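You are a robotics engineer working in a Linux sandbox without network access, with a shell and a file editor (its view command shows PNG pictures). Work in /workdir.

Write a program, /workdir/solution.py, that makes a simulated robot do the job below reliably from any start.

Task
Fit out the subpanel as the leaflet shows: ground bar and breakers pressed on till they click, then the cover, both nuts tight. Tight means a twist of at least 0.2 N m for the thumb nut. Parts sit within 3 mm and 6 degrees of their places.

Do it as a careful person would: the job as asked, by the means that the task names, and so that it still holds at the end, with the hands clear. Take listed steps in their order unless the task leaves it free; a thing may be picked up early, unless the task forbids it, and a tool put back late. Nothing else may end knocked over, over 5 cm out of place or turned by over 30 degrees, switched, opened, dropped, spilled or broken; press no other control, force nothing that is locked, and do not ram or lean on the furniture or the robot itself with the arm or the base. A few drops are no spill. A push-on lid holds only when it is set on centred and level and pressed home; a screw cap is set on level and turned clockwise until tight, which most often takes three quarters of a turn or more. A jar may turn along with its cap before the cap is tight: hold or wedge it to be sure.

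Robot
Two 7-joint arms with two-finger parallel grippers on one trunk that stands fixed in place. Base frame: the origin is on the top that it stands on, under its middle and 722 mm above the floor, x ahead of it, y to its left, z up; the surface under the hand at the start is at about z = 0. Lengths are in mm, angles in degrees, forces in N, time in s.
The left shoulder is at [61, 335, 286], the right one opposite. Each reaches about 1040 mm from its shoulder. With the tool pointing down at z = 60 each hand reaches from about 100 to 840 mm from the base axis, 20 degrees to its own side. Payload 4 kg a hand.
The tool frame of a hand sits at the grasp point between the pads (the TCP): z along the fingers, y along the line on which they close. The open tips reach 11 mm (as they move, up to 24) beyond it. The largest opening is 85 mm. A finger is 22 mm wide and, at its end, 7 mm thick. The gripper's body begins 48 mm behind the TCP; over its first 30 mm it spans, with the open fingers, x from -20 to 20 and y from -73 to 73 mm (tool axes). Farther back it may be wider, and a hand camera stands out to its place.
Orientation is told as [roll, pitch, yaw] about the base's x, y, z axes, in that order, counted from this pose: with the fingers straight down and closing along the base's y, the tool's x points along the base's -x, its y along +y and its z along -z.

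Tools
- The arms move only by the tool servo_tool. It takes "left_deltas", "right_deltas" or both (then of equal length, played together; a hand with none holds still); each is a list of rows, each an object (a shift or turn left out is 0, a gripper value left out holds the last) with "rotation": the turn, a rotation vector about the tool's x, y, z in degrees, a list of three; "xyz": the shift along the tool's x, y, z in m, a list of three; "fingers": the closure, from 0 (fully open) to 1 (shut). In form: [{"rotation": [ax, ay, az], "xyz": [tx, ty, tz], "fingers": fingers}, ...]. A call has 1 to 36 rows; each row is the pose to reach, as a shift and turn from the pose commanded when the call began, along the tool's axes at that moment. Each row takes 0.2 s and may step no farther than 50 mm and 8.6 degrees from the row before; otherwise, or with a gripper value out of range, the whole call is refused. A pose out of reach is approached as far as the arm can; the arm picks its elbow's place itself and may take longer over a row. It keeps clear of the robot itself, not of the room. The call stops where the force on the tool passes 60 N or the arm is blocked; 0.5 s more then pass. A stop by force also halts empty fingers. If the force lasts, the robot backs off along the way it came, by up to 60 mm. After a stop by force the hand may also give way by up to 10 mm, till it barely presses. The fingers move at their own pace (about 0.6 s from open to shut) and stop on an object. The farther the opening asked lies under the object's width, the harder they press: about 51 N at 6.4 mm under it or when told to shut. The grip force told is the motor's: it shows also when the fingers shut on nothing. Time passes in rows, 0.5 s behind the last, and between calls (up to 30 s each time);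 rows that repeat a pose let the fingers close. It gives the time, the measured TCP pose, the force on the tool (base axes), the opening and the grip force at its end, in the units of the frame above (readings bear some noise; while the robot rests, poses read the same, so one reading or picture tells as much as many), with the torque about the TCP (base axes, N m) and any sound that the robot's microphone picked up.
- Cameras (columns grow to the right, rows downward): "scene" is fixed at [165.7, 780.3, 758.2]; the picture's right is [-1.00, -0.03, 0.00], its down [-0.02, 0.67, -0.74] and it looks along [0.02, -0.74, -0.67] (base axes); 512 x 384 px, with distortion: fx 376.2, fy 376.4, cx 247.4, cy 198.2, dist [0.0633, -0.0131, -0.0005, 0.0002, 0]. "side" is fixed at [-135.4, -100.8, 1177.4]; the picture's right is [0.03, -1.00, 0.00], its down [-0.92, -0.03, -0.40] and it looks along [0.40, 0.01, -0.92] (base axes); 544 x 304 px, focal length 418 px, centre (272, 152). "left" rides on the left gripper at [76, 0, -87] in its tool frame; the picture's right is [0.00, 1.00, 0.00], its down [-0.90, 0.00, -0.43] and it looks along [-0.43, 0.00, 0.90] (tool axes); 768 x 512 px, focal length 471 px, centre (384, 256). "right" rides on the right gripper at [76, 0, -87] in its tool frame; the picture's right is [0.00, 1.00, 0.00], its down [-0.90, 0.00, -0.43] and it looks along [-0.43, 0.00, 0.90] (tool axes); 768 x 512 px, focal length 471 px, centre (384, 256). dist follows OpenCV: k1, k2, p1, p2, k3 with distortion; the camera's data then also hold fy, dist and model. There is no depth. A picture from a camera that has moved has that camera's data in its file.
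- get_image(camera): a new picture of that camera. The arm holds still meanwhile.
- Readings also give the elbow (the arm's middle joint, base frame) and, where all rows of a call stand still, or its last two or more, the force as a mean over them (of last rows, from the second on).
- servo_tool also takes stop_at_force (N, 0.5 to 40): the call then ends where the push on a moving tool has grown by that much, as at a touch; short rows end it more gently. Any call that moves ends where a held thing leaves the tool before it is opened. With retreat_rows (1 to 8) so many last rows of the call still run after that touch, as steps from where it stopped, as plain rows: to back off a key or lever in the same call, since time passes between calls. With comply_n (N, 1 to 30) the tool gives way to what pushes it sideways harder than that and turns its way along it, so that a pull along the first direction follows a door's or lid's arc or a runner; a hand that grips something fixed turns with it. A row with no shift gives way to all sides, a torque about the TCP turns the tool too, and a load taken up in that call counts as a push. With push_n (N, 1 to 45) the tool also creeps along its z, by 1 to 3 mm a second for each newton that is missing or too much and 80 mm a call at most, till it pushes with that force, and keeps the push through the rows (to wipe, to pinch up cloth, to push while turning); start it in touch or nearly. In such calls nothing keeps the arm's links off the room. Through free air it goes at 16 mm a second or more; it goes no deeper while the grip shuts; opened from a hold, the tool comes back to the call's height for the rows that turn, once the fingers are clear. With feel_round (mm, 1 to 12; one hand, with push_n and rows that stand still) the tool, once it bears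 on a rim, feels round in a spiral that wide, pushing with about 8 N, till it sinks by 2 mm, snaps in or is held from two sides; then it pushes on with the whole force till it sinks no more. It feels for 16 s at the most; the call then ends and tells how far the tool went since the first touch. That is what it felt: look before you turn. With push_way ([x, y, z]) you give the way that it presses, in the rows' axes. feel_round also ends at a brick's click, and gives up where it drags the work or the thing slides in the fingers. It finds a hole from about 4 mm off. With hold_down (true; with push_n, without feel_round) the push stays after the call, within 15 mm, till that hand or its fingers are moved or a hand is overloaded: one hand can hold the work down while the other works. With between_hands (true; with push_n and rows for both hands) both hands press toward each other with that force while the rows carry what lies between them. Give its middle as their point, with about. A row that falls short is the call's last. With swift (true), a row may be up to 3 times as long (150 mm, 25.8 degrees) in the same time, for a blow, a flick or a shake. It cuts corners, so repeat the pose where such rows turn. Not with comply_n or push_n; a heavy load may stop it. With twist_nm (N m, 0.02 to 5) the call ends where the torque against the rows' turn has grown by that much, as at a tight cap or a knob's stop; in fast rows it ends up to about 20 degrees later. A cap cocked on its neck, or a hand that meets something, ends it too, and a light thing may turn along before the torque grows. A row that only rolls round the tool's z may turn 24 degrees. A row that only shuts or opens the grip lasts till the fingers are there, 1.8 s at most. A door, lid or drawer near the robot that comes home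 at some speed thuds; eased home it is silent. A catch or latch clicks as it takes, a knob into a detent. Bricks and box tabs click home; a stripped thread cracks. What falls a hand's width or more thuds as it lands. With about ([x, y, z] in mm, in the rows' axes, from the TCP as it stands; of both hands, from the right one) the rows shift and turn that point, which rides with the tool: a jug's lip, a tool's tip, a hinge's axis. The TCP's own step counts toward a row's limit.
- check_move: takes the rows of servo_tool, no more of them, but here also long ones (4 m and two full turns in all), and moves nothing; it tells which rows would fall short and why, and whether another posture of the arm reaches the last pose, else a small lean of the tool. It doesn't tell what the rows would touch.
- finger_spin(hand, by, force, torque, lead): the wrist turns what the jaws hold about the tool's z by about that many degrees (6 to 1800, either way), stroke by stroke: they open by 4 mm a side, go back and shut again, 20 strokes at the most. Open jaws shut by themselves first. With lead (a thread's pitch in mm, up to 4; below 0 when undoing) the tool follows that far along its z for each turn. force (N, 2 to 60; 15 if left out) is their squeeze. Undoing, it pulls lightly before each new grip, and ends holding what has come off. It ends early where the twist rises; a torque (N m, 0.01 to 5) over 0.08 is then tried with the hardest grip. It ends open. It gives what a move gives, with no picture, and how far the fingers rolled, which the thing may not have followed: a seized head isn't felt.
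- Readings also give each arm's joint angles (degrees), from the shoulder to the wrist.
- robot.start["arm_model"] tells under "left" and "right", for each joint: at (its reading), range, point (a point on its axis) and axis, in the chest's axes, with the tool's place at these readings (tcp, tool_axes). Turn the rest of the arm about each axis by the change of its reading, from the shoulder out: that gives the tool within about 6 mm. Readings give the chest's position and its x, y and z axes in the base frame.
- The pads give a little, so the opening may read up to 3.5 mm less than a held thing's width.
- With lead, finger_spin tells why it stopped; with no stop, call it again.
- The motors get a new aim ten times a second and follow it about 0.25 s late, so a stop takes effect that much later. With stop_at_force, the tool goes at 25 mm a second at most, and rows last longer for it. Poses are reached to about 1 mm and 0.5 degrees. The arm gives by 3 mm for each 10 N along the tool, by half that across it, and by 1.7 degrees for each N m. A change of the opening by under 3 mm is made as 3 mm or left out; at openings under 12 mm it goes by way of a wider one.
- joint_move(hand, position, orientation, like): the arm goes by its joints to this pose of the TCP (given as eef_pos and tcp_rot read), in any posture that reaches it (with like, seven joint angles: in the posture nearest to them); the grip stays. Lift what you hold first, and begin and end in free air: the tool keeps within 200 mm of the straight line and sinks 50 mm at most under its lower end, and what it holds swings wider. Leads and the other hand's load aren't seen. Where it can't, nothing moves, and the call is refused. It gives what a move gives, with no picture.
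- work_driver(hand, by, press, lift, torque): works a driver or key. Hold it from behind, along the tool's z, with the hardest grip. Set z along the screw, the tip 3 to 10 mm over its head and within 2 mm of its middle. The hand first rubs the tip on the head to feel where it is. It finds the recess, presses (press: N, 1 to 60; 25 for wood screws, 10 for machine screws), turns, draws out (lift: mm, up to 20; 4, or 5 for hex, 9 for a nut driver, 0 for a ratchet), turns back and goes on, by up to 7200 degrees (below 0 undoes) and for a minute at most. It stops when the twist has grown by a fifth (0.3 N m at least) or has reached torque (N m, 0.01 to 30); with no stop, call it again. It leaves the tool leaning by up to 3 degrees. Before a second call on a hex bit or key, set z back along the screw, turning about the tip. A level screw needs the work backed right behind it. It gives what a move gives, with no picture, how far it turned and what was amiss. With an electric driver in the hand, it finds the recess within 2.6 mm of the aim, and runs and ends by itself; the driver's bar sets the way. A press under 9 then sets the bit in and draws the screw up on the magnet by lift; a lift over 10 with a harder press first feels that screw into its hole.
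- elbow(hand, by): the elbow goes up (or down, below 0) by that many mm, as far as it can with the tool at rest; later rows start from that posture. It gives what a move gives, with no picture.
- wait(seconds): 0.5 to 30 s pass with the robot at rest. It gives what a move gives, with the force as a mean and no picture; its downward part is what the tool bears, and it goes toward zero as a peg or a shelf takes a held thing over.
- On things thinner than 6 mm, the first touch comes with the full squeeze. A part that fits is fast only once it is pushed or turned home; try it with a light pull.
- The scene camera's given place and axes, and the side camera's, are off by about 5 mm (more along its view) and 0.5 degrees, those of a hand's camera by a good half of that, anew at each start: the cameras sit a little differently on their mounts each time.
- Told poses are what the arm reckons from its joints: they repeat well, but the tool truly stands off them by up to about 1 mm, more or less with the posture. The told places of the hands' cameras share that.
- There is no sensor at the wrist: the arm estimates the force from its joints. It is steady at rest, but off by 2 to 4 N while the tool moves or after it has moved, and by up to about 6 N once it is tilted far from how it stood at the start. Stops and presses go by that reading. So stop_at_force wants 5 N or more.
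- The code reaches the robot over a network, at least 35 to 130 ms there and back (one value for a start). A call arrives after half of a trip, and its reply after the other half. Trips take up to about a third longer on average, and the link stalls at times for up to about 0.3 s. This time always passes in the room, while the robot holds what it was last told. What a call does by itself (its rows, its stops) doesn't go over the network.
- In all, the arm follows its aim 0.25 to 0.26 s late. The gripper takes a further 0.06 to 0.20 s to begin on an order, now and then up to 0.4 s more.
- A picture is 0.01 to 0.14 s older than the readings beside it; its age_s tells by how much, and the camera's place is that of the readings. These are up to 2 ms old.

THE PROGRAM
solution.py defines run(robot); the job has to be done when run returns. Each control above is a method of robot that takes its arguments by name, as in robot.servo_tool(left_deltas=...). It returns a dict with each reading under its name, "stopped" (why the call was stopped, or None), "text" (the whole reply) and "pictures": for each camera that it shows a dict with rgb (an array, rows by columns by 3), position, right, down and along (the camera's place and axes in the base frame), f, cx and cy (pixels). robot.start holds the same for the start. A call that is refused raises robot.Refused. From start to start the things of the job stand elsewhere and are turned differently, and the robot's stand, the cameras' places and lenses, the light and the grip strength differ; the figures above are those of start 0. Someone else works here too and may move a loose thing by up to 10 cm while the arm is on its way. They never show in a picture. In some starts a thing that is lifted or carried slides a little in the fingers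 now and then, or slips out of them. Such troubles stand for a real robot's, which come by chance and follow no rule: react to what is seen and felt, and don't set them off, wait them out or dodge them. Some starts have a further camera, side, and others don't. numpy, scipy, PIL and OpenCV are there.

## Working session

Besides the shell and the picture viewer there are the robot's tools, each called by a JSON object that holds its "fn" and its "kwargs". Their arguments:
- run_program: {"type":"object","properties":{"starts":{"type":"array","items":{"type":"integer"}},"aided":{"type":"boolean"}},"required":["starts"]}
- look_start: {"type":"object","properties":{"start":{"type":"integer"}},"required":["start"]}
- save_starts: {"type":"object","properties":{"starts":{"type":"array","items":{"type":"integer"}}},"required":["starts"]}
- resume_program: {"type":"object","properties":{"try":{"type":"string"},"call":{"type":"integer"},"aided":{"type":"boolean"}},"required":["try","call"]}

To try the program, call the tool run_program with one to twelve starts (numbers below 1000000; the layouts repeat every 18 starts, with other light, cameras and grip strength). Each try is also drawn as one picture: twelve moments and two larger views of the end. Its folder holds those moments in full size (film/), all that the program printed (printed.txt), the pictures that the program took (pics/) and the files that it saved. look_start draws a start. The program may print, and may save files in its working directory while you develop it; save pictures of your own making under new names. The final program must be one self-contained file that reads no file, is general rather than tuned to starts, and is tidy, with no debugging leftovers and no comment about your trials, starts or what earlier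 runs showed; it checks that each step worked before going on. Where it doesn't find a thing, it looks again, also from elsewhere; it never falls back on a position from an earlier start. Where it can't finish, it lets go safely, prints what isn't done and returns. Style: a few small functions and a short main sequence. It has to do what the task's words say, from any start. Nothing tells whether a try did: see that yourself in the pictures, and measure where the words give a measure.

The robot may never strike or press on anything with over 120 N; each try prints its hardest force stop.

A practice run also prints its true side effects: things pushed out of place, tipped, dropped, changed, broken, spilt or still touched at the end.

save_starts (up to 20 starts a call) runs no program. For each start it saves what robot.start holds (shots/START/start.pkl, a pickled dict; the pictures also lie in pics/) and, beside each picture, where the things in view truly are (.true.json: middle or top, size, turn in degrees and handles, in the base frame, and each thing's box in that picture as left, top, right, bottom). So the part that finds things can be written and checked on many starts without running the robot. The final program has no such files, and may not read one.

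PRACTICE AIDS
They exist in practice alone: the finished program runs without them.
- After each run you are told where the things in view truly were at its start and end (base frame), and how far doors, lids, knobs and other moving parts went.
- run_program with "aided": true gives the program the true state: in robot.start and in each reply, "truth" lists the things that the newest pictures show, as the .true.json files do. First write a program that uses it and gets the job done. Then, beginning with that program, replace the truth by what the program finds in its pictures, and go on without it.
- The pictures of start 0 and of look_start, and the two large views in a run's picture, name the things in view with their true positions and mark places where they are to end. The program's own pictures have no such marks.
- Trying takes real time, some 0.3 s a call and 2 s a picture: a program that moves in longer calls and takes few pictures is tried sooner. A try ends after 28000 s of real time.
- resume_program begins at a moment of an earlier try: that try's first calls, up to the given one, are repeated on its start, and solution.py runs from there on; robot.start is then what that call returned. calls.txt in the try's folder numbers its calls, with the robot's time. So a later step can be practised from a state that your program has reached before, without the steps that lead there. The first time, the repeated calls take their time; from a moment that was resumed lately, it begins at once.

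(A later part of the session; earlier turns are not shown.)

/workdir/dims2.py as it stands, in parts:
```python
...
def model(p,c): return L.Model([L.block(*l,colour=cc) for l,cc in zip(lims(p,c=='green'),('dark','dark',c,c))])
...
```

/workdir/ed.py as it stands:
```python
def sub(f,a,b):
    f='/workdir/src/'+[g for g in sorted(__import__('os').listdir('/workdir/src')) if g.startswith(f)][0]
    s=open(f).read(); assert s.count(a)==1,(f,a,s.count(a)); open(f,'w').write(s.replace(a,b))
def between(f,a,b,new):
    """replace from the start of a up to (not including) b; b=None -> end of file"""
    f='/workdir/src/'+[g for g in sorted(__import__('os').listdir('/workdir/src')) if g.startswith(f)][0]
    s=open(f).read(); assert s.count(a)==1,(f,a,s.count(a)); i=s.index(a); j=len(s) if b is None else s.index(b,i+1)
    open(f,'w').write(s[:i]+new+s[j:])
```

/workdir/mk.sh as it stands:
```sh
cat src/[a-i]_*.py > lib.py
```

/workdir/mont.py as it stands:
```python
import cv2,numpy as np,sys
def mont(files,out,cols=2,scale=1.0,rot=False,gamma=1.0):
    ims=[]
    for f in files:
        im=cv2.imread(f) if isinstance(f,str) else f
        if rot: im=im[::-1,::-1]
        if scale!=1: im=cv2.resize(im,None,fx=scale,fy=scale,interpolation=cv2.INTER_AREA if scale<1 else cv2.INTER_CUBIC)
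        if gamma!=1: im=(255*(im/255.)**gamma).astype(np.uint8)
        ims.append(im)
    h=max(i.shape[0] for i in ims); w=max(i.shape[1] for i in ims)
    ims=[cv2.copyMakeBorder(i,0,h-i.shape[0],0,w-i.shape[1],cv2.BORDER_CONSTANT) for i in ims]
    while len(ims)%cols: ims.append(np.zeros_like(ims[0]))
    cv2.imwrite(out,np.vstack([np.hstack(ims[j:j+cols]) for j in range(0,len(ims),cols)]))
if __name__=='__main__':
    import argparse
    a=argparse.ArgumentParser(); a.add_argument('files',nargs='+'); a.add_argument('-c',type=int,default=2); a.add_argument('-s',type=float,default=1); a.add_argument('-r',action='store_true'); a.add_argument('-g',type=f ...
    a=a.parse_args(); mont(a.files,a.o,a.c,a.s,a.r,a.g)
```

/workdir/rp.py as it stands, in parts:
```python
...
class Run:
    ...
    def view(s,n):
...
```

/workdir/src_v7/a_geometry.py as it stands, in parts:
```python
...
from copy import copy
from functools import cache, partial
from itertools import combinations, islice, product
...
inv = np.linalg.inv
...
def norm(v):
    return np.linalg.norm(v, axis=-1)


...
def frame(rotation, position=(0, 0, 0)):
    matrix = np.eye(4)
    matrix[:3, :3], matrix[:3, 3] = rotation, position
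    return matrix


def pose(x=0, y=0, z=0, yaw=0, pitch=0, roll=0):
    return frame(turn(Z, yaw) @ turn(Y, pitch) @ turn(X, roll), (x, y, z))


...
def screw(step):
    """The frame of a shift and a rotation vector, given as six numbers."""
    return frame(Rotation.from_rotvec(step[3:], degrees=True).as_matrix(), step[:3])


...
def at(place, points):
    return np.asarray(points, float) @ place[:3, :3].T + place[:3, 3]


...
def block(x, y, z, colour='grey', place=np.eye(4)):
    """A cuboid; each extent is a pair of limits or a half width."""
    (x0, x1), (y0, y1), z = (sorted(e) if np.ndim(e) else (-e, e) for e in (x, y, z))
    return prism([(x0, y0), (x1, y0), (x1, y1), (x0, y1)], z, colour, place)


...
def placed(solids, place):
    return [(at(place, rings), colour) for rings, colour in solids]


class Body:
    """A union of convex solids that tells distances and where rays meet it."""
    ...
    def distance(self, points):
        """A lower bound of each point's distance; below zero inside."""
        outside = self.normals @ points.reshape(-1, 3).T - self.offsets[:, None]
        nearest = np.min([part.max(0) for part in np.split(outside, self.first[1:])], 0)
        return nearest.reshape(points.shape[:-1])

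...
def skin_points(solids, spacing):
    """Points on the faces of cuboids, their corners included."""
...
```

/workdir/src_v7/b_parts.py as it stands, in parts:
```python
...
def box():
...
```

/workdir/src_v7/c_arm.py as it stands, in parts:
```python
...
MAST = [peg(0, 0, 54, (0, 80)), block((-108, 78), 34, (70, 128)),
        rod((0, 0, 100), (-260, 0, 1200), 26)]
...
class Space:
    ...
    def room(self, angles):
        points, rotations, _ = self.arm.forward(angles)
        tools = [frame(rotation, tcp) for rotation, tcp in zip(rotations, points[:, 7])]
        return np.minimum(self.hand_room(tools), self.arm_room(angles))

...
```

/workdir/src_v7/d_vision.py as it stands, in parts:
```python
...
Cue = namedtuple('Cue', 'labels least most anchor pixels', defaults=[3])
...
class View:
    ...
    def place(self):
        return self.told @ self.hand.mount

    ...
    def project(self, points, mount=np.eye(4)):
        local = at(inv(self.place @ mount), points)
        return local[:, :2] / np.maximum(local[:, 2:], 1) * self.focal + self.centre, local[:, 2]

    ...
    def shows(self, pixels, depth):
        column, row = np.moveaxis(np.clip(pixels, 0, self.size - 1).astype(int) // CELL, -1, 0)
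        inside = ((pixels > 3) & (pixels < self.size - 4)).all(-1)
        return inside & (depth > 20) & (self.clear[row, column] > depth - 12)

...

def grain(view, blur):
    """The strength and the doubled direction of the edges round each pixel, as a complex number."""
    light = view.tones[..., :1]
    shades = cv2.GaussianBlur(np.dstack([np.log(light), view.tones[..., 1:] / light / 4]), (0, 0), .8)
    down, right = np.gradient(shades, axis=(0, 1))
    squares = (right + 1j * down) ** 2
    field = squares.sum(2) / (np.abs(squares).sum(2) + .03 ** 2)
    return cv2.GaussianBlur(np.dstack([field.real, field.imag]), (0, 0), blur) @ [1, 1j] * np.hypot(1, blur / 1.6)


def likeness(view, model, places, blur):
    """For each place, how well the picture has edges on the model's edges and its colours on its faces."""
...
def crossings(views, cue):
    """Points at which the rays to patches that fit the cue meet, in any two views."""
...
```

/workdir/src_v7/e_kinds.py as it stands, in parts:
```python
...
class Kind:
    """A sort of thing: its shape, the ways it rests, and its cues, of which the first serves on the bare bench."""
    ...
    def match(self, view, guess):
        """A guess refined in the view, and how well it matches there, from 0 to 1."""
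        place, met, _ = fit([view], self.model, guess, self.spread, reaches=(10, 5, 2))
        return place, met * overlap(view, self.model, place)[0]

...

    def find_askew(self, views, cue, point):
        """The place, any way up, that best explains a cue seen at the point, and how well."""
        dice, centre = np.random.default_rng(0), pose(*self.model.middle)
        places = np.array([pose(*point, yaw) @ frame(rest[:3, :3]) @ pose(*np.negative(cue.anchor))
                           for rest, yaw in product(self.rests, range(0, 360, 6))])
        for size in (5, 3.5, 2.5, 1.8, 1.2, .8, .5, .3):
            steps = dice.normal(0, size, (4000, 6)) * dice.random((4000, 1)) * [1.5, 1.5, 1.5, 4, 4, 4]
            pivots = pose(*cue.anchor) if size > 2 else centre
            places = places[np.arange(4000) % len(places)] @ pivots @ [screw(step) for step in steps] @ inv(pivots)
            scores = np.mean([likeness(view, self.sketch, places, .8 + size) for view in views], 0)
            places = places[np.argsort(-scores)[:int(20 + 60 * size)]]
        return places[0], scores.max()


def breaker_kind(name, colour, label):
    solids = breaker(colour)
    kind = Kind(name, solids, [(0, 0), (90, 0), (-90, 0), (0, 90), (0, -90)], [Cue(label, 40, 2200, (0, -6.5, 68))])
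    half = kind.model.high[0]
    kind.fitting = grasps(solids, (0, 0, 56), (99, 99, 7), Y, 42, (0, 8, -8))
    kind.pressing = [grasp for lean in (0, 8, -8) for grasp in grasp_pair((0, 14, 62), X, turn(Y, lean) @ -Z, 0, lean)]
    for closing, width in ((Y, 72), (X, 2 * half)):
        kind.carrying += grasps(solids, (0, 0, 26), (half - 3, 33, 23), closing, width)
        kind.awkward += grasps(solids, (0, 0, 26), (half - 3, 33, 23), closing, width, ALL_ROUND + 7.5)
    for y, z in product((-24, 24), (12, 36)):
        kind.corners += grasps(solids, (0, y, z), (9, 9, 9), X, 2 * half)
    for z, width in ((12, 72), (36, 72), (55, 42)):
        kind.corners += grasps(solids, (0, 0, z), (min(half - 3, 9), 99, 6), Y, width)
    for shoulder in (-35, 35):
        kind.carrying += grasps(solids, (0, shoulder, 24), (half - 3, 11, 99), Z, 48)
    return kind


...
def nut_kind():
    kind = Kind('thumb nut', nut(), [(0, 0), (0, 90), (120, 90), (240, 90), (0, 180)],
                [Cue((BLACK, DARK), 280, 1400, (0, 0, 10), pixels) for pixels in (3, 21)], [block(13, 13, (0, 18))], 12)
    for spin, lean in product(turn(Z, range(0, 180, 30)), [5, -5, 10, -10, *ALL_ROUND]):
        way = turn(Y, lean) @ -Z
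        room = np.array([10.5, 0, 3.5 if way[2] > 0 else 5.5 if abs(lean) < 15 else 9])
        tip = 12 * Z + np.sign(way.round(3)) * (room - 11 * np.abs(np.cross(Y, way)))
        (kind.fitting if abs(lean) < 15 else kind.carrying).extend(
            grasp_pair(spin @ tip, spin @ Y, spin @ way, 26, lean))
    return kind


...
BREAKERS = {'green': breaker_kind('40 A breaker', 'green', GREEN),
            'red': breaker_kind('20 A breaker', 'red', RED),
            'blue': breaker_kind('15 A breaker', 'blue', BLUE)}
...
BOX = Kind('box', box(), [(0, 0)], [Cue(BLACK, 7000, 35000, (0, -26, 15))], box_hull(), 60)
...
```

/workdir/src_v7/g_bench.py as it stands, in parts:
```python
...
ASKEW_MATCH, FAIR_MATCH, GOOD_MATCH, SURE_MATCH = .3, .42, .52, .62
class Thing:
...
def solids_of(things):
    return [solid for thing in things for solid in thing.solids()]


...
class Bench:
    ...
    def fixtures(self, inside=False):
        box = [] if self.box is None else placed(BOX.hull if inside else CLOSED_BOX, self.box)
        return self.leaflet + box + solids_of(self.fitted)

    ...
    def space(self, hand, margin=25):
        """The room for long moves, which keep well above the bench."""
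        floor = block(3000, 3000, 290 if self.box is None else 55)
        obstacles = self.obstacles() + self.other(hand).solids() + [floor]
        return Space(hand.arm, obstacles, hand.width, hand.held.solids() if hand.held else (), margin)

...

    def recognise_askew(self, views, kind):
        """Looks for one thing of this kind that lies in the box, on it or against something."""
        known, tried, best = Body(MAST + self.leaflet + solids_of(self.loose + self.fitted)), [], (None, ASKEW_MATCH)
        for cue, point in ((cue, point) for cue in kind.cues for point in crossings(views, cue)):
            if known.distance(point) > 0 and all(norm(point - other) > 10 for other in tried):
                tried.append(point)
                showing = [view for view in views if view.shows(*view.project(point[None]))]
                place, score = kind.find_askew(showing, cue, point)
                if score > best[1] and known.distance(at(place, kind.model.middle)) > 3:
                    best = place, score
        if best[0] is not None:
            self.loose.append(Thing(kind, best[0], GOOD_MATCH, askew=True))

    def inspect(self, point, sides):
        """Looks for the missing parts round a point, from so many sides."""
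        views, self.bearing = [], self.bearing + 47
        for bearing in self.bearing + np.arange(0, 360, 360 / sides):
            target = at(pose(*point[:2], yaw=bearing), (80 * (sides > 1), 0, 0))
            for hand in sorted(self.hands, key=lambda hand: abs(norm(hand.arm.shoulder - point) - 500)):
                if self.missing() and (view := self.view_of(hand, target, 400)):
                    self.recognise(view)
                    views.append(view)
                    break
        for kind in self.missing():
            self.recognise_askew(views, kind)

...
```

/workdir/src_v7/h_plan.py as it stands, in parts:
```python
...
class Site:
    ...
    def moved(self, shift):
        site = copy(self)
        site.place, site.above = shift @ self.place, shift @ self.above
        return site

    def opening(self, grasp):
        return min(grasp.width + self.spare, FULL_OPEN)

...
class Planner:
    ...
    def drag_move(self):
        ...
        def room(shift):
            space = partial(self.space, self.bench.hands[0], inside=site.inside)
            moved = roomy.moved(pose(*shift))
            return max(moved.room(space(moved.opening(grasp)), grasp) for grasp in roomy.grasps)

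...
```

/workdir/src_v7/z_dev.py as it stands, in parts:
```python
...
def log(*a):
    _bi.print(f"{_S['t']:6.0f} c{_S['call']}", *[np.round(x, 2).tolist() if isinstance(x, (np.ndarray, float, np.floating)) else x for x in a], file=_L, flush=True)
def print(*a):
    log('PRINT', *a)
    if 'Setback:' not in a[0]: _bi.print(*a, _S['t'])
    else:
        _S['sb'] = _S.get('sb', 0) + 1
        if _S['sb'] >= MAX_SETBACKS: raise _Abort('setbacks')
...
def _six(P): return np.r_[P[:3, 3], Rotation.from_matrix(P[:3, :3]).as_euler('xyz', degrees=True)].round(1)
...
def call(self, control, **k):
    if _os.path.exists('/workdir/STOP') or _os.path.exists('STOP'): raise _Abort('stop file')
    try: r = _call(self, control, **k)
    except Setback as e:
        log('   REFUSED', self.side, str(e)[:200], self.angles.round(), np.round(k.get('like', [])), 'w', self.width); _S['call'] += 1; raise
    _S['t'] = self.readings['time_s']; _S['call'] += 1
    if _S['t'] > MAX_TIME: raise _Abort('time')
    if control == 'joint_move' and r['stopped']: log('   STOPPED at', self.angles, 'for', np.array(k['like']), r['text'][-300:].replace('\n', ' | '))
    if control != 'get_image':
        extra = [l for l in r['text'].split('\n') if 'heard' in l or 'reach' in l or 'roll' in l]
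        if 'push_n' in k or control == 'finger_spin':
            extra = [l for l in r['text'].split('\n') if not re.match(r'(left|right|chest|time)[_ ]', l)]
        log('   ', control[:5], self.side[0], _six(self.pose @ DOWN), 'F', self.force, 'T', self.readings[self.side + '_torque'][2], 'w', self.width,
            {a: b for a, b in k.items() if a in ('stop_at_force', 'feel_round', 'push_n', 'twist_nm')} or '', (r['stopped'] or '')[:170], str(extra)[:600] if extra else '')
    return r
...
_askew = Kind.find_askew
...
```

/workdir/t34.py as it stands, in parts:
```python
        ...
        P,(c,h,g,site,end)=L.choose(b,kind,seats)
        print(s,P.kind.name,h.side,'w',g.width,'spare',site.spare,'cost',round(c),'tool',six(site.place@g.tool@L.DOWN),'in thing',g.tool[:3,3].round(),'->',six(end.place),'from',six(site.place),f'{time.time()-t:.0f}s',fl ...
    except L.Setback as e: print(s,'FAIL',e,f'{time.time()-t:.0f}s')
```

```bash
cd /workdir; grep -n -E "PLAN|heard|Setback|ASKEW" runs/020_start1024/log.txt | awk '$2>1300 && $2<2000' | sed "s/'stop_at_force'//; s/stopped in row.*commanded pose/STOP/" | cut -c1-190 | head -40
```

```text
732:  1302 c612 PLAN 15 A breaker left w42 sp16 lean 0/0 cost 99 [420.0, 330.0, 0.0, 0.0, 0.0, -90.0] -> SEAT [273.5, -92.9, 15.4, 0.1, -0.0, -89.7] cpu 0
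743:  1319 c621 PRINT Setback: the 15 A breaker slipped out.
754:  1330 c628 PLAN 15 A breaker left w42 sp16 lean 0/0 cost 103 [417.8, 325.4, 0.0, 0.0, 0.0, -92.0] -> SEAT [273.5, -92.9, 15.4, 0.1, -0.0, -89.7] cpu 0
779:  1373 c649 PRINT Setback: misplaced for practice.
792:  1386 c657   ASKEW 15 A 3 [272.0, -47.0, 106.0] [281.1, -40.4, 22.6, 6.1, 0.7, -86.6] 0.24
793:  1386 c657   ASKEW 15 A 3 [280.0, -41.0, 81.0] [278.2, -36.8, 11.4, 4.3, 3.3, -92.3] 0.35
794:  1386 c657   ASKEW 15 A 3 [301.0, -99.0, 54.0] [267.6, -145.8, 24.5, -12.3, -59.9, -110.6] 0.52
795:  1386 c657 PLAN 15 A breaker left w72 sp6 lean 17/45 cost 299 [267.6, -145.8, 24.5, -12.3, -59.9, -110.6] ->  [240.0, 210.0, 0.0, 0.0, 0.0, 0.0] cpu 6
824:  1453 c681 PLAN 15 A breaker right w42 sp16 lean 0/0 cost 116 [240.0, 210.0, 0.0, 0.0, 0.0, 0.0] -> SEAT [273.5, -92.9, 15.4, 0.1, -0.0, -89.7] cpu 0
858:  1511 c711     servo r [273.4, -92.5, 87.5, 0.0, -0.0, -89.7] F [-1.9, -4.6, 22.4] T 0.12 w 42.0   ['heard: snap']
862:  1516 c714 PLAN 15 A breaker left w72 sp16 lean 45/45 cost 399 [442.3, 469.8, 12.2, 162.3, -90.0, 0.0] ->  [240.0, 210.0, 0.0, 0.0, 0.0, 0.0] cpu 2
895:  1576 c742 PLAN 15 A breaker right w42 sp16 lean 0/0 cost 124 [240.0, 210.0, 0.0, 0.0, 0.0, 0.0] -> SEAT [273.6, -118.3, 15.4, 0.1, -0.0, -89.7] cpu 0
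921:  1616 c764 PRINT Setback: misplaced for practice.
934:  1629 c772   ASKEW 15 A 3 [279.0, -93.0, 82.0] [271.6, -91.5, 15.9, -2.0, 1.2, -90.3] 0.41
935:  1629 c772   ASKEW 15 A 3 [279.0, -42.0, 82.0] [273.2, -43.5, 17.0, -0.9, -1.7, -90.5] 0.42
946:  1648 c778   ASKEW 15 A 3 [280.0, -93.0, 81.0] [274.8, -90.6, 14.4, 0.1, 2.4, -92.8] 0.34
947:  1648 c778   ASKEW 15 A 3 [279.0, -42.0, 81.0] [274.8, -42.7, 16.2, 0.7, -0.8, -91.8] 0.44
1080:  1824 c870   ASKEW 15 A 3 [283.0, -44.0, 86.0] [276.2, -39.7, 15.8, 3.1, 2.5, -90.7] 0.41
1081:  1824 c870   ASKEW 15 A 3 [280.0, -45.0, 100.0] [276.1, -39.9, 15.6, 3.0, 2.1, -90.7] 0.4
1082:  1824 c870   ASKEW 15 A 3 [279.0, -93.0, 81.0] [274.8, -90.8, 13.5, 1.8, 1.4, -91.6] 0.4
1083:  1824 c870   ASKEW 15 A 3 [287.0, -56.0, 119.0] [200.3, -55.9, 135.4, -106.3, 15.8, -94.5] 0.11
1097:  1859 c879   ASKEW 15 A 2 [280.0, -93.0, 78.0] [276.3, -91.9, 11.8, 0.5, 0.9, -89.5] 0.47
1098:  1859 c879   ASKEW 15 A 2 [280.0, -42.0, 78.0] [276.0, -38.8, 13.0, 1.1, 2.1, -89.8] 0.44
1109:  1873 c885   ASKEW 15 A 2 [279.0, -93.0, 82.0] [276.0, -94.4, 15.2, 1.1, -1.1, -86.6] 0.27
1110:  1873 c885   ASKEW 15 A 3 [279.0, -42.0, 82.0] [269.5, -51.8, 16.8, -5.4, -8.7, -89.1] 0.32
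1135:  1911 c901   ASKEW 15 A 3 [376.0, -398.0, 11.0] [408.9, -431.3, -38.5, -46.9, 10.9, 52.5] 0.13
1136:  1911 c901   ASKEW 15 A 2 [382.0, -405.0, 128.0] [334.1, -344.4, 142.5, 93.6, -8.7, 49.9] 0.11
1137:  1911 c901   ASKEW 15 A 3 [426.0, -436.0, 7.0] [485.2, -467.8, -16.1, 19.0, 70.7, 163.7] 0.15
1138:  1911 c901   ASKEW 15 A 2 [367.0, -140.0, 24.0] [322.6, -93.9, 42.8, -156.5, -63.1, -75.2] 0.37
1139:  1911 c901 PLAN 15 A breaker left w72 sp6 lean 12/30 cost 467 [322.6, -93.9, 42.8, -156.5, -63.1, -75.2] ->  [480.0, -113.0, 12.2, 90.0, -90.0, 0.0] cpu 20
1149:  1958 c910     servo l [303.6, -111.7, 71.5, -8.5, 4.8, 122.9] F [-29.8, 0.6, 24.0] T -0.93 w 12.0   ['heard: pop']
1151:  1959 c911 PRINT Setback: the fingers missed the 15 A breaker.
1165:  1974 c920   ASKEW 15 A 3 [278.0, -93.0, 83.0] [269.5, -89.5, 16.3, -3.0, 2.3, -90.0] 0.4
1166:  1974 c920   ASKEW 15 A 2 [278.0, -42.0, 81.0] [274.7, -52.7, 13.6, 2.8, -10.5, -93.1] 0.4
1180:  1995 c929   ASKEW 15 A 3 [280.0, -93.0, 83.0] [279.9, -98.2, 16.0, 5.4, -4.5, -89.6] 0.37
1181:  1995 c929   ASKEW 15 A 3 [280.0, -42.0, 82.0] [273.7, -49.1, 14.5, -0.1, -5.6, -88.9] 0.36
```

```bash
cd /workdir; cat > t35.py <<'E'
import warnings; warnings.simplefilter('ignore')
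from rp import *
from mont import mont
import subprocess,sys
def pics_after(run,word,k=6,nth=1):
    out=subprocess.getoutput(f"awk '/{word}/{{c++}} c>={nth}' runs/{run}/log.txt | grep -m{k} ' pic '")
    return [int(x) for x in re.findall(r'pic (\d+)',out)]
if __name__=='__main__':
  ims=[]
  for s,word,nth,pt in ((1021,'MISPLACED th',1,(237,-133,77)),(1031,'MISPLACED th',1,(300,-240,77)),(1023,'MISPLACED 20',1,(274,148,54)),(1024,'MISPLACED 15',2,(349,-131,47)),(1026,'MISPLACED 40',1,(290,-130,50)),(1025,'MISPLACED gr',1,(647,-5,21)),(1027,'MISPLACED gr',1,(367,-144,21)),(1029,'MISPLACED gr',1,(363,-275,16))):
    r=Run(f'020_start{s}'); ns=pics_after(f'020_start{s}',word,3,nth); print(s,ns)
    for n in ns:
        v=r.view(n); c=v.project(np.array([pt],float))[0][0].astype(int).clip(125,[643,387])
        ims.append(v.rgb[c[1]-125:c[1]+125,c[0]-125:c[0]+125,::-1])
  mont(ims,'v/m.png',6,1,gamma=.75)
E
python t35.py
```

```text
1021 [99, 100, 101]
1031 [110, 111, 112]
1023 [62, 63, 64]
1024 [96, 97, 98]
1026 [45, 46, 47]
1025 [27, 28, 29]
1027 [30, 31, 32]
1029 [27, 28, 29]
```

View /workdir/v/m.png

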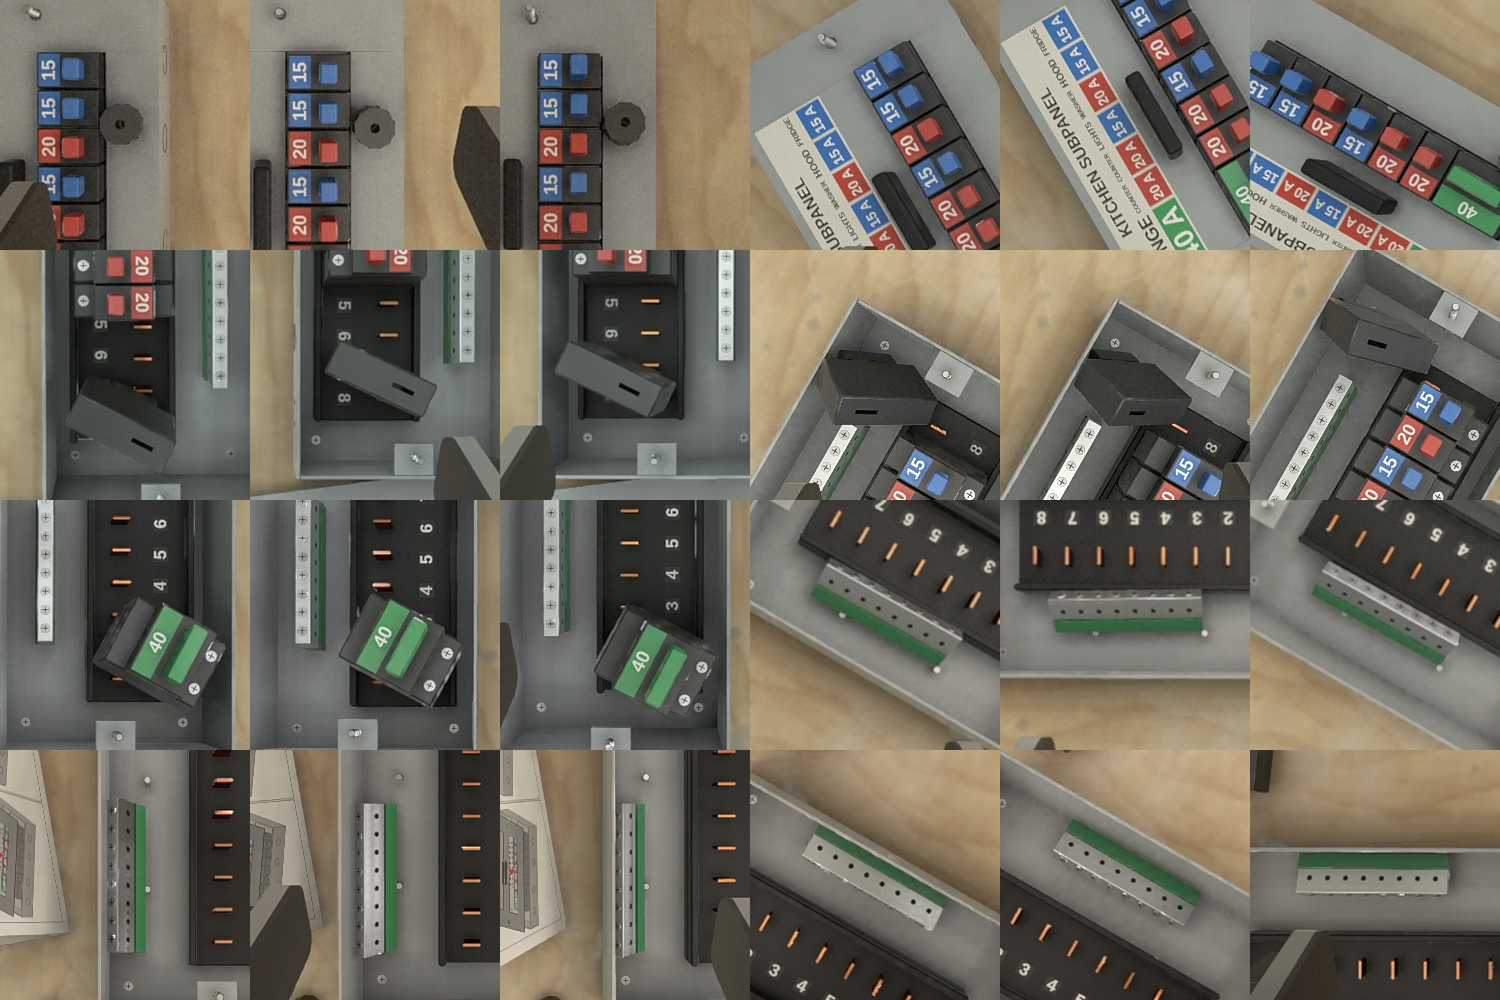

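```bash
cd /workdir
grep -n -E "PLAN|ASKEW|Setback|NEW|GONE" runs/020_start1031/log.txt | awk '$2>1750' | cut -c1-150 | awk '{ if ($0 ~ /ASKEW/ && $NF<0.25) next; print }' | head -14
cat > t36.py <<'E'
from t35 import *
import time,os
from scipy.spatial.transform import Rotation
from itertools import product
def dense(kind,views,box,known,N=int(os.environ.get('N',30))):
    dice=np.random.default_rng(0); centre=L.pose(*kind.model.middle); skin=L.skin_points(kind.hull[:2],40)
    def scores(places,blur):
        pts=skin@places[:,:3,:3].swapaxes(1,2)+places[:,None,:3,3]
        gap=known.distance(pts).min(1); ok=(gap>-5)&(gap<12); s=np.full(len(places),-1.)
        s[ok]=np.mean([L.likeness(v,kind.sketch,places[ok],blur) for v in views],0); return s
    keep=[]
    for _ in range(N):
        places=np.tile(np.eye(4),(8000,1,1)); places[:,:3,:3]=Rotation.random(8000,dice).as_matrix(); places[:,:3,3]=dice.uniform((-130,-70,15),(130,70,95),(8000,3))
        places=box@places@L.inv(centre); s=scores(places,5.8); keep.append(places[np.argsort(-s)[:40]])
    places=np.vstack(keep)
    for size in (5,5, 3.5, 2.5, 1.8, 1.2, .8, .5, .3):
        steps = dice.normal(0, size, (4000, 6)) * dice.random((4000, 1)) * [1.5, 1.5, 1.5, 4, 4, 4]
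        places = places[np.arange(4000) % len(places)] @ centre @ [L.screw(step) for step in steps] @ L.inv(centre)
        s=scores(places,.8+size); places = places[np.argsort(-s)[:int(20 + 60 * size)]]
    return places[0],s.max()
C={1023:(L.BREAKERS['red'],'MISPLACED 20',1,(274,148,54)),1024:(L.BREAKERS['blue'],'MISPLACED 15',2,(349,-131,47)),1026:(L.BREAKERS['green'],'MISPLACED 40',1,0),1021:(L.NUT,'MISPLACED th',1,(237,-133,77)),
   1028:(L.BREAKERS['blue'],'slipped',4,'none in box'),1022:(L.BREAKERS['red'],'slipped',1,'none in box')}
for s in map(int,sys.argv[1:]):
    kind,word,nth,truth=C[s]; ns=pics_after(f'020_start{s}',word,6,nth)
    for g in (ns[:3],ns[3:]):
        r=Run(f'020_start{s}'); views=[r.view(n) for n in g]; b=r.bench; t=time.time()
        P,sc=dense(kind,views,b.box,L.Body(b.fixtures(True)))
        print(s,g,truth,six(P@L.pose(*kind.model.middle)),round(sc,2),f'{time.time()-t:.0f}s',flush=True)
E
export OMP_NUM_THREADS=1 OPENBLAS_NUM_THREADS=1; timeout 550 python t36.py 1023 1026 1028 > /tmp/a.txt 2>&1 & timeout 550 python t36.py 1024 1021 1022 > /tmp/b.txt 2>&1; wait; cat /tmp/a.txt /tmp/b.txt
```

```text
987:  1751 c807 PRINT Setback: misplaced for practice.
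1131:  1938 c906 PLAN thumb nut right w26 sp16 lean 0/0 cost 214 [190.9, 341.1, 0.0, 0.0, 0.0, 50.9] -> SEAT [298.6, -50.6, 67.5, 0.1, 0.1, -89.8] cpu
1594:  2642 c1256 PRINT Setback: no thumb nut is to be seen.
1729:  2816 c1348   ASKEW thum 3 [244.0, -89.0, 76.0] [242.4, -87.5, 69.3, 4.1, -10.6, -5.5] 0.49
1730:  2816 c1348 PLAN thumb nut left w26 sp16 lean 11/0 cost 168 [242.4, -87.5, 69.3, 4.1, -10.6, -5.5] -> SEAT [299.6, -309.0, 67.2, 0.1, 0.1, -89.8
1023 [62, 63, 64] (274, 148, 54) [272.1 145.8  55.2 174.2  -1.   63.6] 0.61 28s
1023 [65, 66, 67] (274, 148, 54) [274.2 146.9  51.  175.6  -1.5  65.6] 0.7 27s
1026 [45, 46, 47] 0 [ 282.1 -244.4   60.2  153.7   16.1 -178.7] 0.29 28s
1026 [48, 49, 50] 0 [ 272.9 -220.    61.5  146.5  -17.3  178.4] 0.34 28s
1028 [47, 48, 49] none in box [ 326.4 -240.6   94.6 -101.   -75.2 -145.7] 0.2 28s
1028 [50, 51, 52] none in box [ 310.9  -62.6   86.4 -111.9  -71.4 -128. ] 0.23 26s
1024 [96, 97, 98] (349, -131, 47) [ 349.  -125.2   43.9  136.9   24.9   96. ] 0.62 30s
1024 [99, 100, 101] (349, -131, 47) [ 335.8 -130.2   37.   144.5  -22.9  -83.9] 0.48 29s
1021 [99, 100, 101] (237, -133, 77) [ 237.7 -134.    78.8    9.4    2.4   96.5] 0.61 27s
1021 [102, 103, 104] (237, -133, 77) [ 237.4 -132.2   76.9    1.9    1.1   94.5] 0.66 27s
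1022 [61, 62, 63] none in box [714.1 -34.6  80.1 166.6 -45.2 -81.8] 0.08 29s
1022 [64, 65, 66] none in box [ 735.7  -34.9   77.4  -76.5   11.5 -125.7] 0.19 28s
```

```bash
cd /workdir; cat > e.py <<'E'
from ed import *
between('e','    def find_askew(self','\n\ndef breaker_kind','''    def odds(self, views, support, places, blur):
        """How well each place explains the views; -1 where the thing would float or sink into its support."""
        edges = self.sketch.points[::len(self.sketch.points) // 80]
        gaps = support.distance(edges @ places[:, :3, :3].swapaxes(1, 2) + places[:, None, :3, 3]).min(1)
        borne, scores = (gaps > -6) & (gaps < 14), np.full(len(places), -1.)
        scores[borne] = np.mean([likeness(view, self.sketch, places[borne], blur) for view in views], 0)
        return scores

    def find_askew(self, views, support, anchor, points):
        """The likeliest place, any way up, that has the anchor near one of the points, and its score."""
        dice, centre = np.random.default_rng(0), pose(*self.model.middle)
        turns = Rotation.random(len(points), dice).as_matrix()
        places = [frame(*place) for place in zip(turns, points)] @ pose(*np.negative(anchor))
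        for size in (5, 5, 4, 3, 2.2, 1.6, 1.1, .7, .4, .2):
            batches = np.array_split(places, len(places) // 500)
            scores = np.concatenate([self.odds(views, support, batch, .8 + size) for batch in batches])
            best = places[np.argsort(-scores)[:int(20 + 100 * size)]]
            steps = dice.normal(0, size, (4000, 6)) * dice.random((4000, 1)) * [1.2, 1.2, 1.2, 3, 3, 3]
            places = best[np.arange(4000) % len(best)] @ centre @ [screw(step) for step in steps] @ inv(centre)
        return best[0], scores.max()
''')
sub('e','Cue(label, 40, 2200','Cue(label, 40, 3000')
sub('e','for pixels in (3, 21)]','for pixels in (3, 23)]')
sub('d','def grain(view, blur):','@lru_cache(6)\ndef grain(view, blur):')
sub('a','import cache, partial','import cache, lru_cache, partial')
between('g','    def recognise_askew(self','    def inspect(self','''    def recognise_askew(self, views, kind):
        """Looks for one thing of this kind that lies in the box, on it or against something."""
        things, dice = MAST + self.leaflet + solids_of(self.loose + self.fitted), np.random.default_rng(self.bearing)
        known, support = Body(things), Body(things + placed(BOX.hull, self.box) + [block(3000, 3000, (-99, 0))])
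        hints = [(kind.model.middle, at(self.box, dice.uniform((-130, -70, 15), (130, 70, 95), (200000, 3))))]
        for cue, point in ((cue, point) for cue in kind.cues for point in crossings(views, cue)):
            if known.distance(point) > 0 and all(norm(point - points.mean(0)) > 10 for _, points in hints[1:]):
                hints.append((cue.anchor, dice.normal(point, 4, (12000, 3))))
        matches = [(None, ASKEW_MATCH)]
        for anchor, points in hints:
            if len(showing := [view for view in views if view.shows(*view.project(points[:200])).mean() > .7]) > 1:
                matches.append(kind.find_askew(showing, support, anchor, points))
        if (place := max(matches, key=lambda match: match[1])[0]) is not None:
            self.loose.append(Thing(kind, place, GOOD_MATCH, askew=True))

''')
sub('z','def find_askew(self, views, cue, point):\n    r = _askew(self, views, cue, point); log(\'  ASKEW\', self.name[:4], len(views), point.round(), _six(r[0])','def find_askew(self, views, support, anchor, points):\n    r = _askew(self, views, support, anchor, points); log(\'  ASKEW\', self.name[:4], len(views), len(points), points.mean(0).round(), _six(r[0] @ pose(*self.model.middle))')
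sub('h','''            return max(moved.room(space(moved.opening(grasp)), grasp) for grasp in roomy.grasps)''','''            return max((moved.room(space(moved.opening(grasp)), grasp) for grasp in roomy.grasps), default=0)''')
E
python e.py; sh mk.sh; cat > t37.py <<'E'
import os; os.environ['OMP_NUM_THREADS']=os.environ['OPENBLAS_NUM_THREADS']='1'
from t35 import *
import time
B=L.BREAKERS
C={1008:(L.BAR,'MISPLACED gr',1,(364,-113,20)),1014:(L.BAR,'MISPLACED gr',1,(348,119,21)),1016:(L.BAR,'slipped',1,(580,50,21)),1012:(L.NUT,'MISPLACED th',1,(309,-7,77)),1018:(L.NUT,'MISPLACED th',1,(283,-164,91)),
1013:(B['blue'],'MISPLACED 15',1,(348,-284,38)),1019:(B['red'],'MISPLACED 20',1,(258,-274,40)),1011:(L.COVER,'MISPLACED co',1,0),1017:(L.COVER,'MISPLACED co',1,0),1009:(B['green'],'MISPLACED 40',1,(296,-106,57)),1015:(B['green'],'MISPLACED 40',1,(323,103,69)),
1023:(B['red'],'MISPLACED 20',1,(274,148,54)),1024:(B['blue'],'MISPLACED 15',2,(349,-131,47)),1026:(B['green'],'MISPLACED 40',1,0),1021:(L.NUT,'MISPLACED th',1,(237,-133,77)),1031:(L.NUT,'MISPLACED th',1,(242,-87,77)),
1025:(L.BAR,'MISPLACED gr',1,0),1027:(L.BAR,'MISPLACED gr',1,(367,-144,21)),1029:(L.BAR,'MISPLACED gr',1,(363,-275,16)),1028:(B['blue'],'MISPLACED 20',1,'no blue loose in box')}
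_a=L.Kind.find_askew; out=[]
def fa(self,views,support,anchor,points):
    r=_a(self,views,support,anchor,points); out.append(f"{'D' if len(points)>2e4 else 'c'}{len(views)}:{r[1]:.2f}"); return r
L.Kind.find_askew=fa
for s in map(int,sys.argv[1:]):
    kind,word,nth,truth=C[s]; run=f"0{19+(s>=1020)}_start{s}"; ns=pics_after(run,word,3,nth)
    r=Run(run); views=[r.view(n) for n in ns]; b=r.bench; k=len(b.loose); t=time.time(); out.clear()
    b.recognise_askew(views,kind)
    print(s,kind.name,'truth',truth,'found',[six(t.place@L.pose(*kind.model.middle)).tolist() for t in b.loose[k:]],*out,f'{time.time()-t:.0f}s',flush=True)
E
timeout 570 python t37.py 1008 1014 1016 1012 1018 1013 1019 1011 1017 1009 > /tmp/a.txt 2>&1 & timeout 570 python t37.py 1023 1024 1026 1021 1031 1025 1027 1029 1028 1015 > /tmp/b.txt 2>&1; wait; cat /tmp/a.txt /tmp/b.txt | cut -c1-200
```

```text
1008 ground bar truth (364, -113, 20) found [[363.2, -112.1, 24.6, -1.1, -9.3, -86.4]] D3:0.35 c3:0.38 c3:0.44 77s
1014 ground bar truth (348, 119, 21) found [[348.6, 119.4, 17.3, 1.6, 1.8, -68.2]] D3:0.25 c3:0.40 c3:0.44 75s
1016 ground bar truth (580, 50, 21) found [[579.8, 49.6, 22.7, 0.9, -0.0, -0.1]] D3:0.40 c3:0.43 74s
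1012 thumb nut truth (309, -7, 77) found [[307.2, -7.6, 74.9, 13.5, 8.9, 64.3]] D2:0.63 c2:0.13 c2:0.12 c3:0.62 83s
1018 thumb nut truth (283, -164, 91) found [[282.8, -164.7, 91.4, -50.2, -2.3, -48.0]] D2:0.19 c3:0.48 60s
1013 15 A breaker truth (348, -284, 38) found [[348.1, -283.2, 39.4, -138.3, -32.5, 163.4]] D3:0.56 c2:0.35 c3:0.56 c3:0.20 78s
1019 20 A breaker truth (258, -274, 40) found [[257.9, -274.8, 41.0, 90.0, 84.8, -3.3]] D3:0.47 c3:0.60 54s
1011 cover truth 0 found [[288.5, -279.9, 100.5, -11.6, 6.5, -61.5]] D3:0.36 c3:0.55 c3:0.12 54s
1023 20 A breaker truth (274, 148, 54) found [[277.1, 144.4, 55.6, 133.1, -2.3, 67.4]] D3:0.42 c3:0.15 c3:0.08 c3:0.24 84s
1024 15 A breaker truth (349, -131, 47) found [[348.9, -126.9, 43.3, -139.1, -26.2, -83.4]] D2:0.60 c3:0.18 c3:0.14 66s
1026 40 A breaker truth 0 found [[266.9, -108.5, 63.8, 4.0, 1.0, -118.1]] D2:0.53 c3:0.53 c3:0.34 76s
1021 thumb nut truth (237, -133, 77) found [[237.4, -133.0, 78.2, 10.0, -1.9, 81.9]] D2:0.65 48s
1031 thumb nut truth (242, -87, 77) found [[240.2, -86.3, 79.4, -3.8, -6.0, 89.5]] D3:0.62 c3:-1.00 c3:0.20 c3:0.68 87s
1025 ground bar truth 0 found [[646.0, -18.2, 21.8, -40.3, 0.4, -178.2]] D3:0.34 c3:0.59 58s
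1027 ground bar truth (367, -144, 21) found [[365.7, -142.3, 21.8, 23.3, -1.2, 90.1]] D3:0.27 c3:0.44 c3:0.42 72s
```

```bash
cd /workdir; ls; wc -l src/*
```

```text
askew.txt
build.sh
cal1.py
cal2.py
cal3.py
data.py
dims1.py
dims2.py
dims3.py
dims4.py
dims5.py
dims6.py
e.py
ed.py
eng.py
k0.tmp
kin0.py
lg.sh
lib.py
meas.py
mk.sh
mock.py
mock0.py
mont.py
o1.txt
par1.pkl
pics
rp.py
runs
shots
solution.py
src
src_v1
src_v2
src_v3
src_v4
src_v5
src_v6
src_v7
start0
sv
t1.py
t10.py
t11.py
t12.py
t13.py
t14.py
t15.py
t16.py
t17.py
t18.py
t19.py
t2.py
t20.py
t21.py
t22.py
t23.py
t24.py
t25.py
t26.py
t27.py
t28.py
t29.py
t3.py
t30.py
t31.py
t32.py
t33.py
t34.py
t35.py
t36.py
t37.py
t4.py
t5.py
t6.py
t7.py
t8.py
t9.py
tri.py
truth.py
tw.py
v
xall.py
xall2.py
xall3.py
xl3.py
xl4.py
xlib.py
xlib2.py
   164 src/a_geometry.py
    68 src/b_parts.py
   218 src/c_arm.py
   305 src/d_vision.py
   191 src/e_kinds.py
   147 src/f_hand.py
   262 src/g_bench.py
   167 src/h_plan.py
   354 src/i_job.py
    37 src/x_survey.py
    35 src/y_modes.py
    90 src/z_dev.py
  2038 total
```

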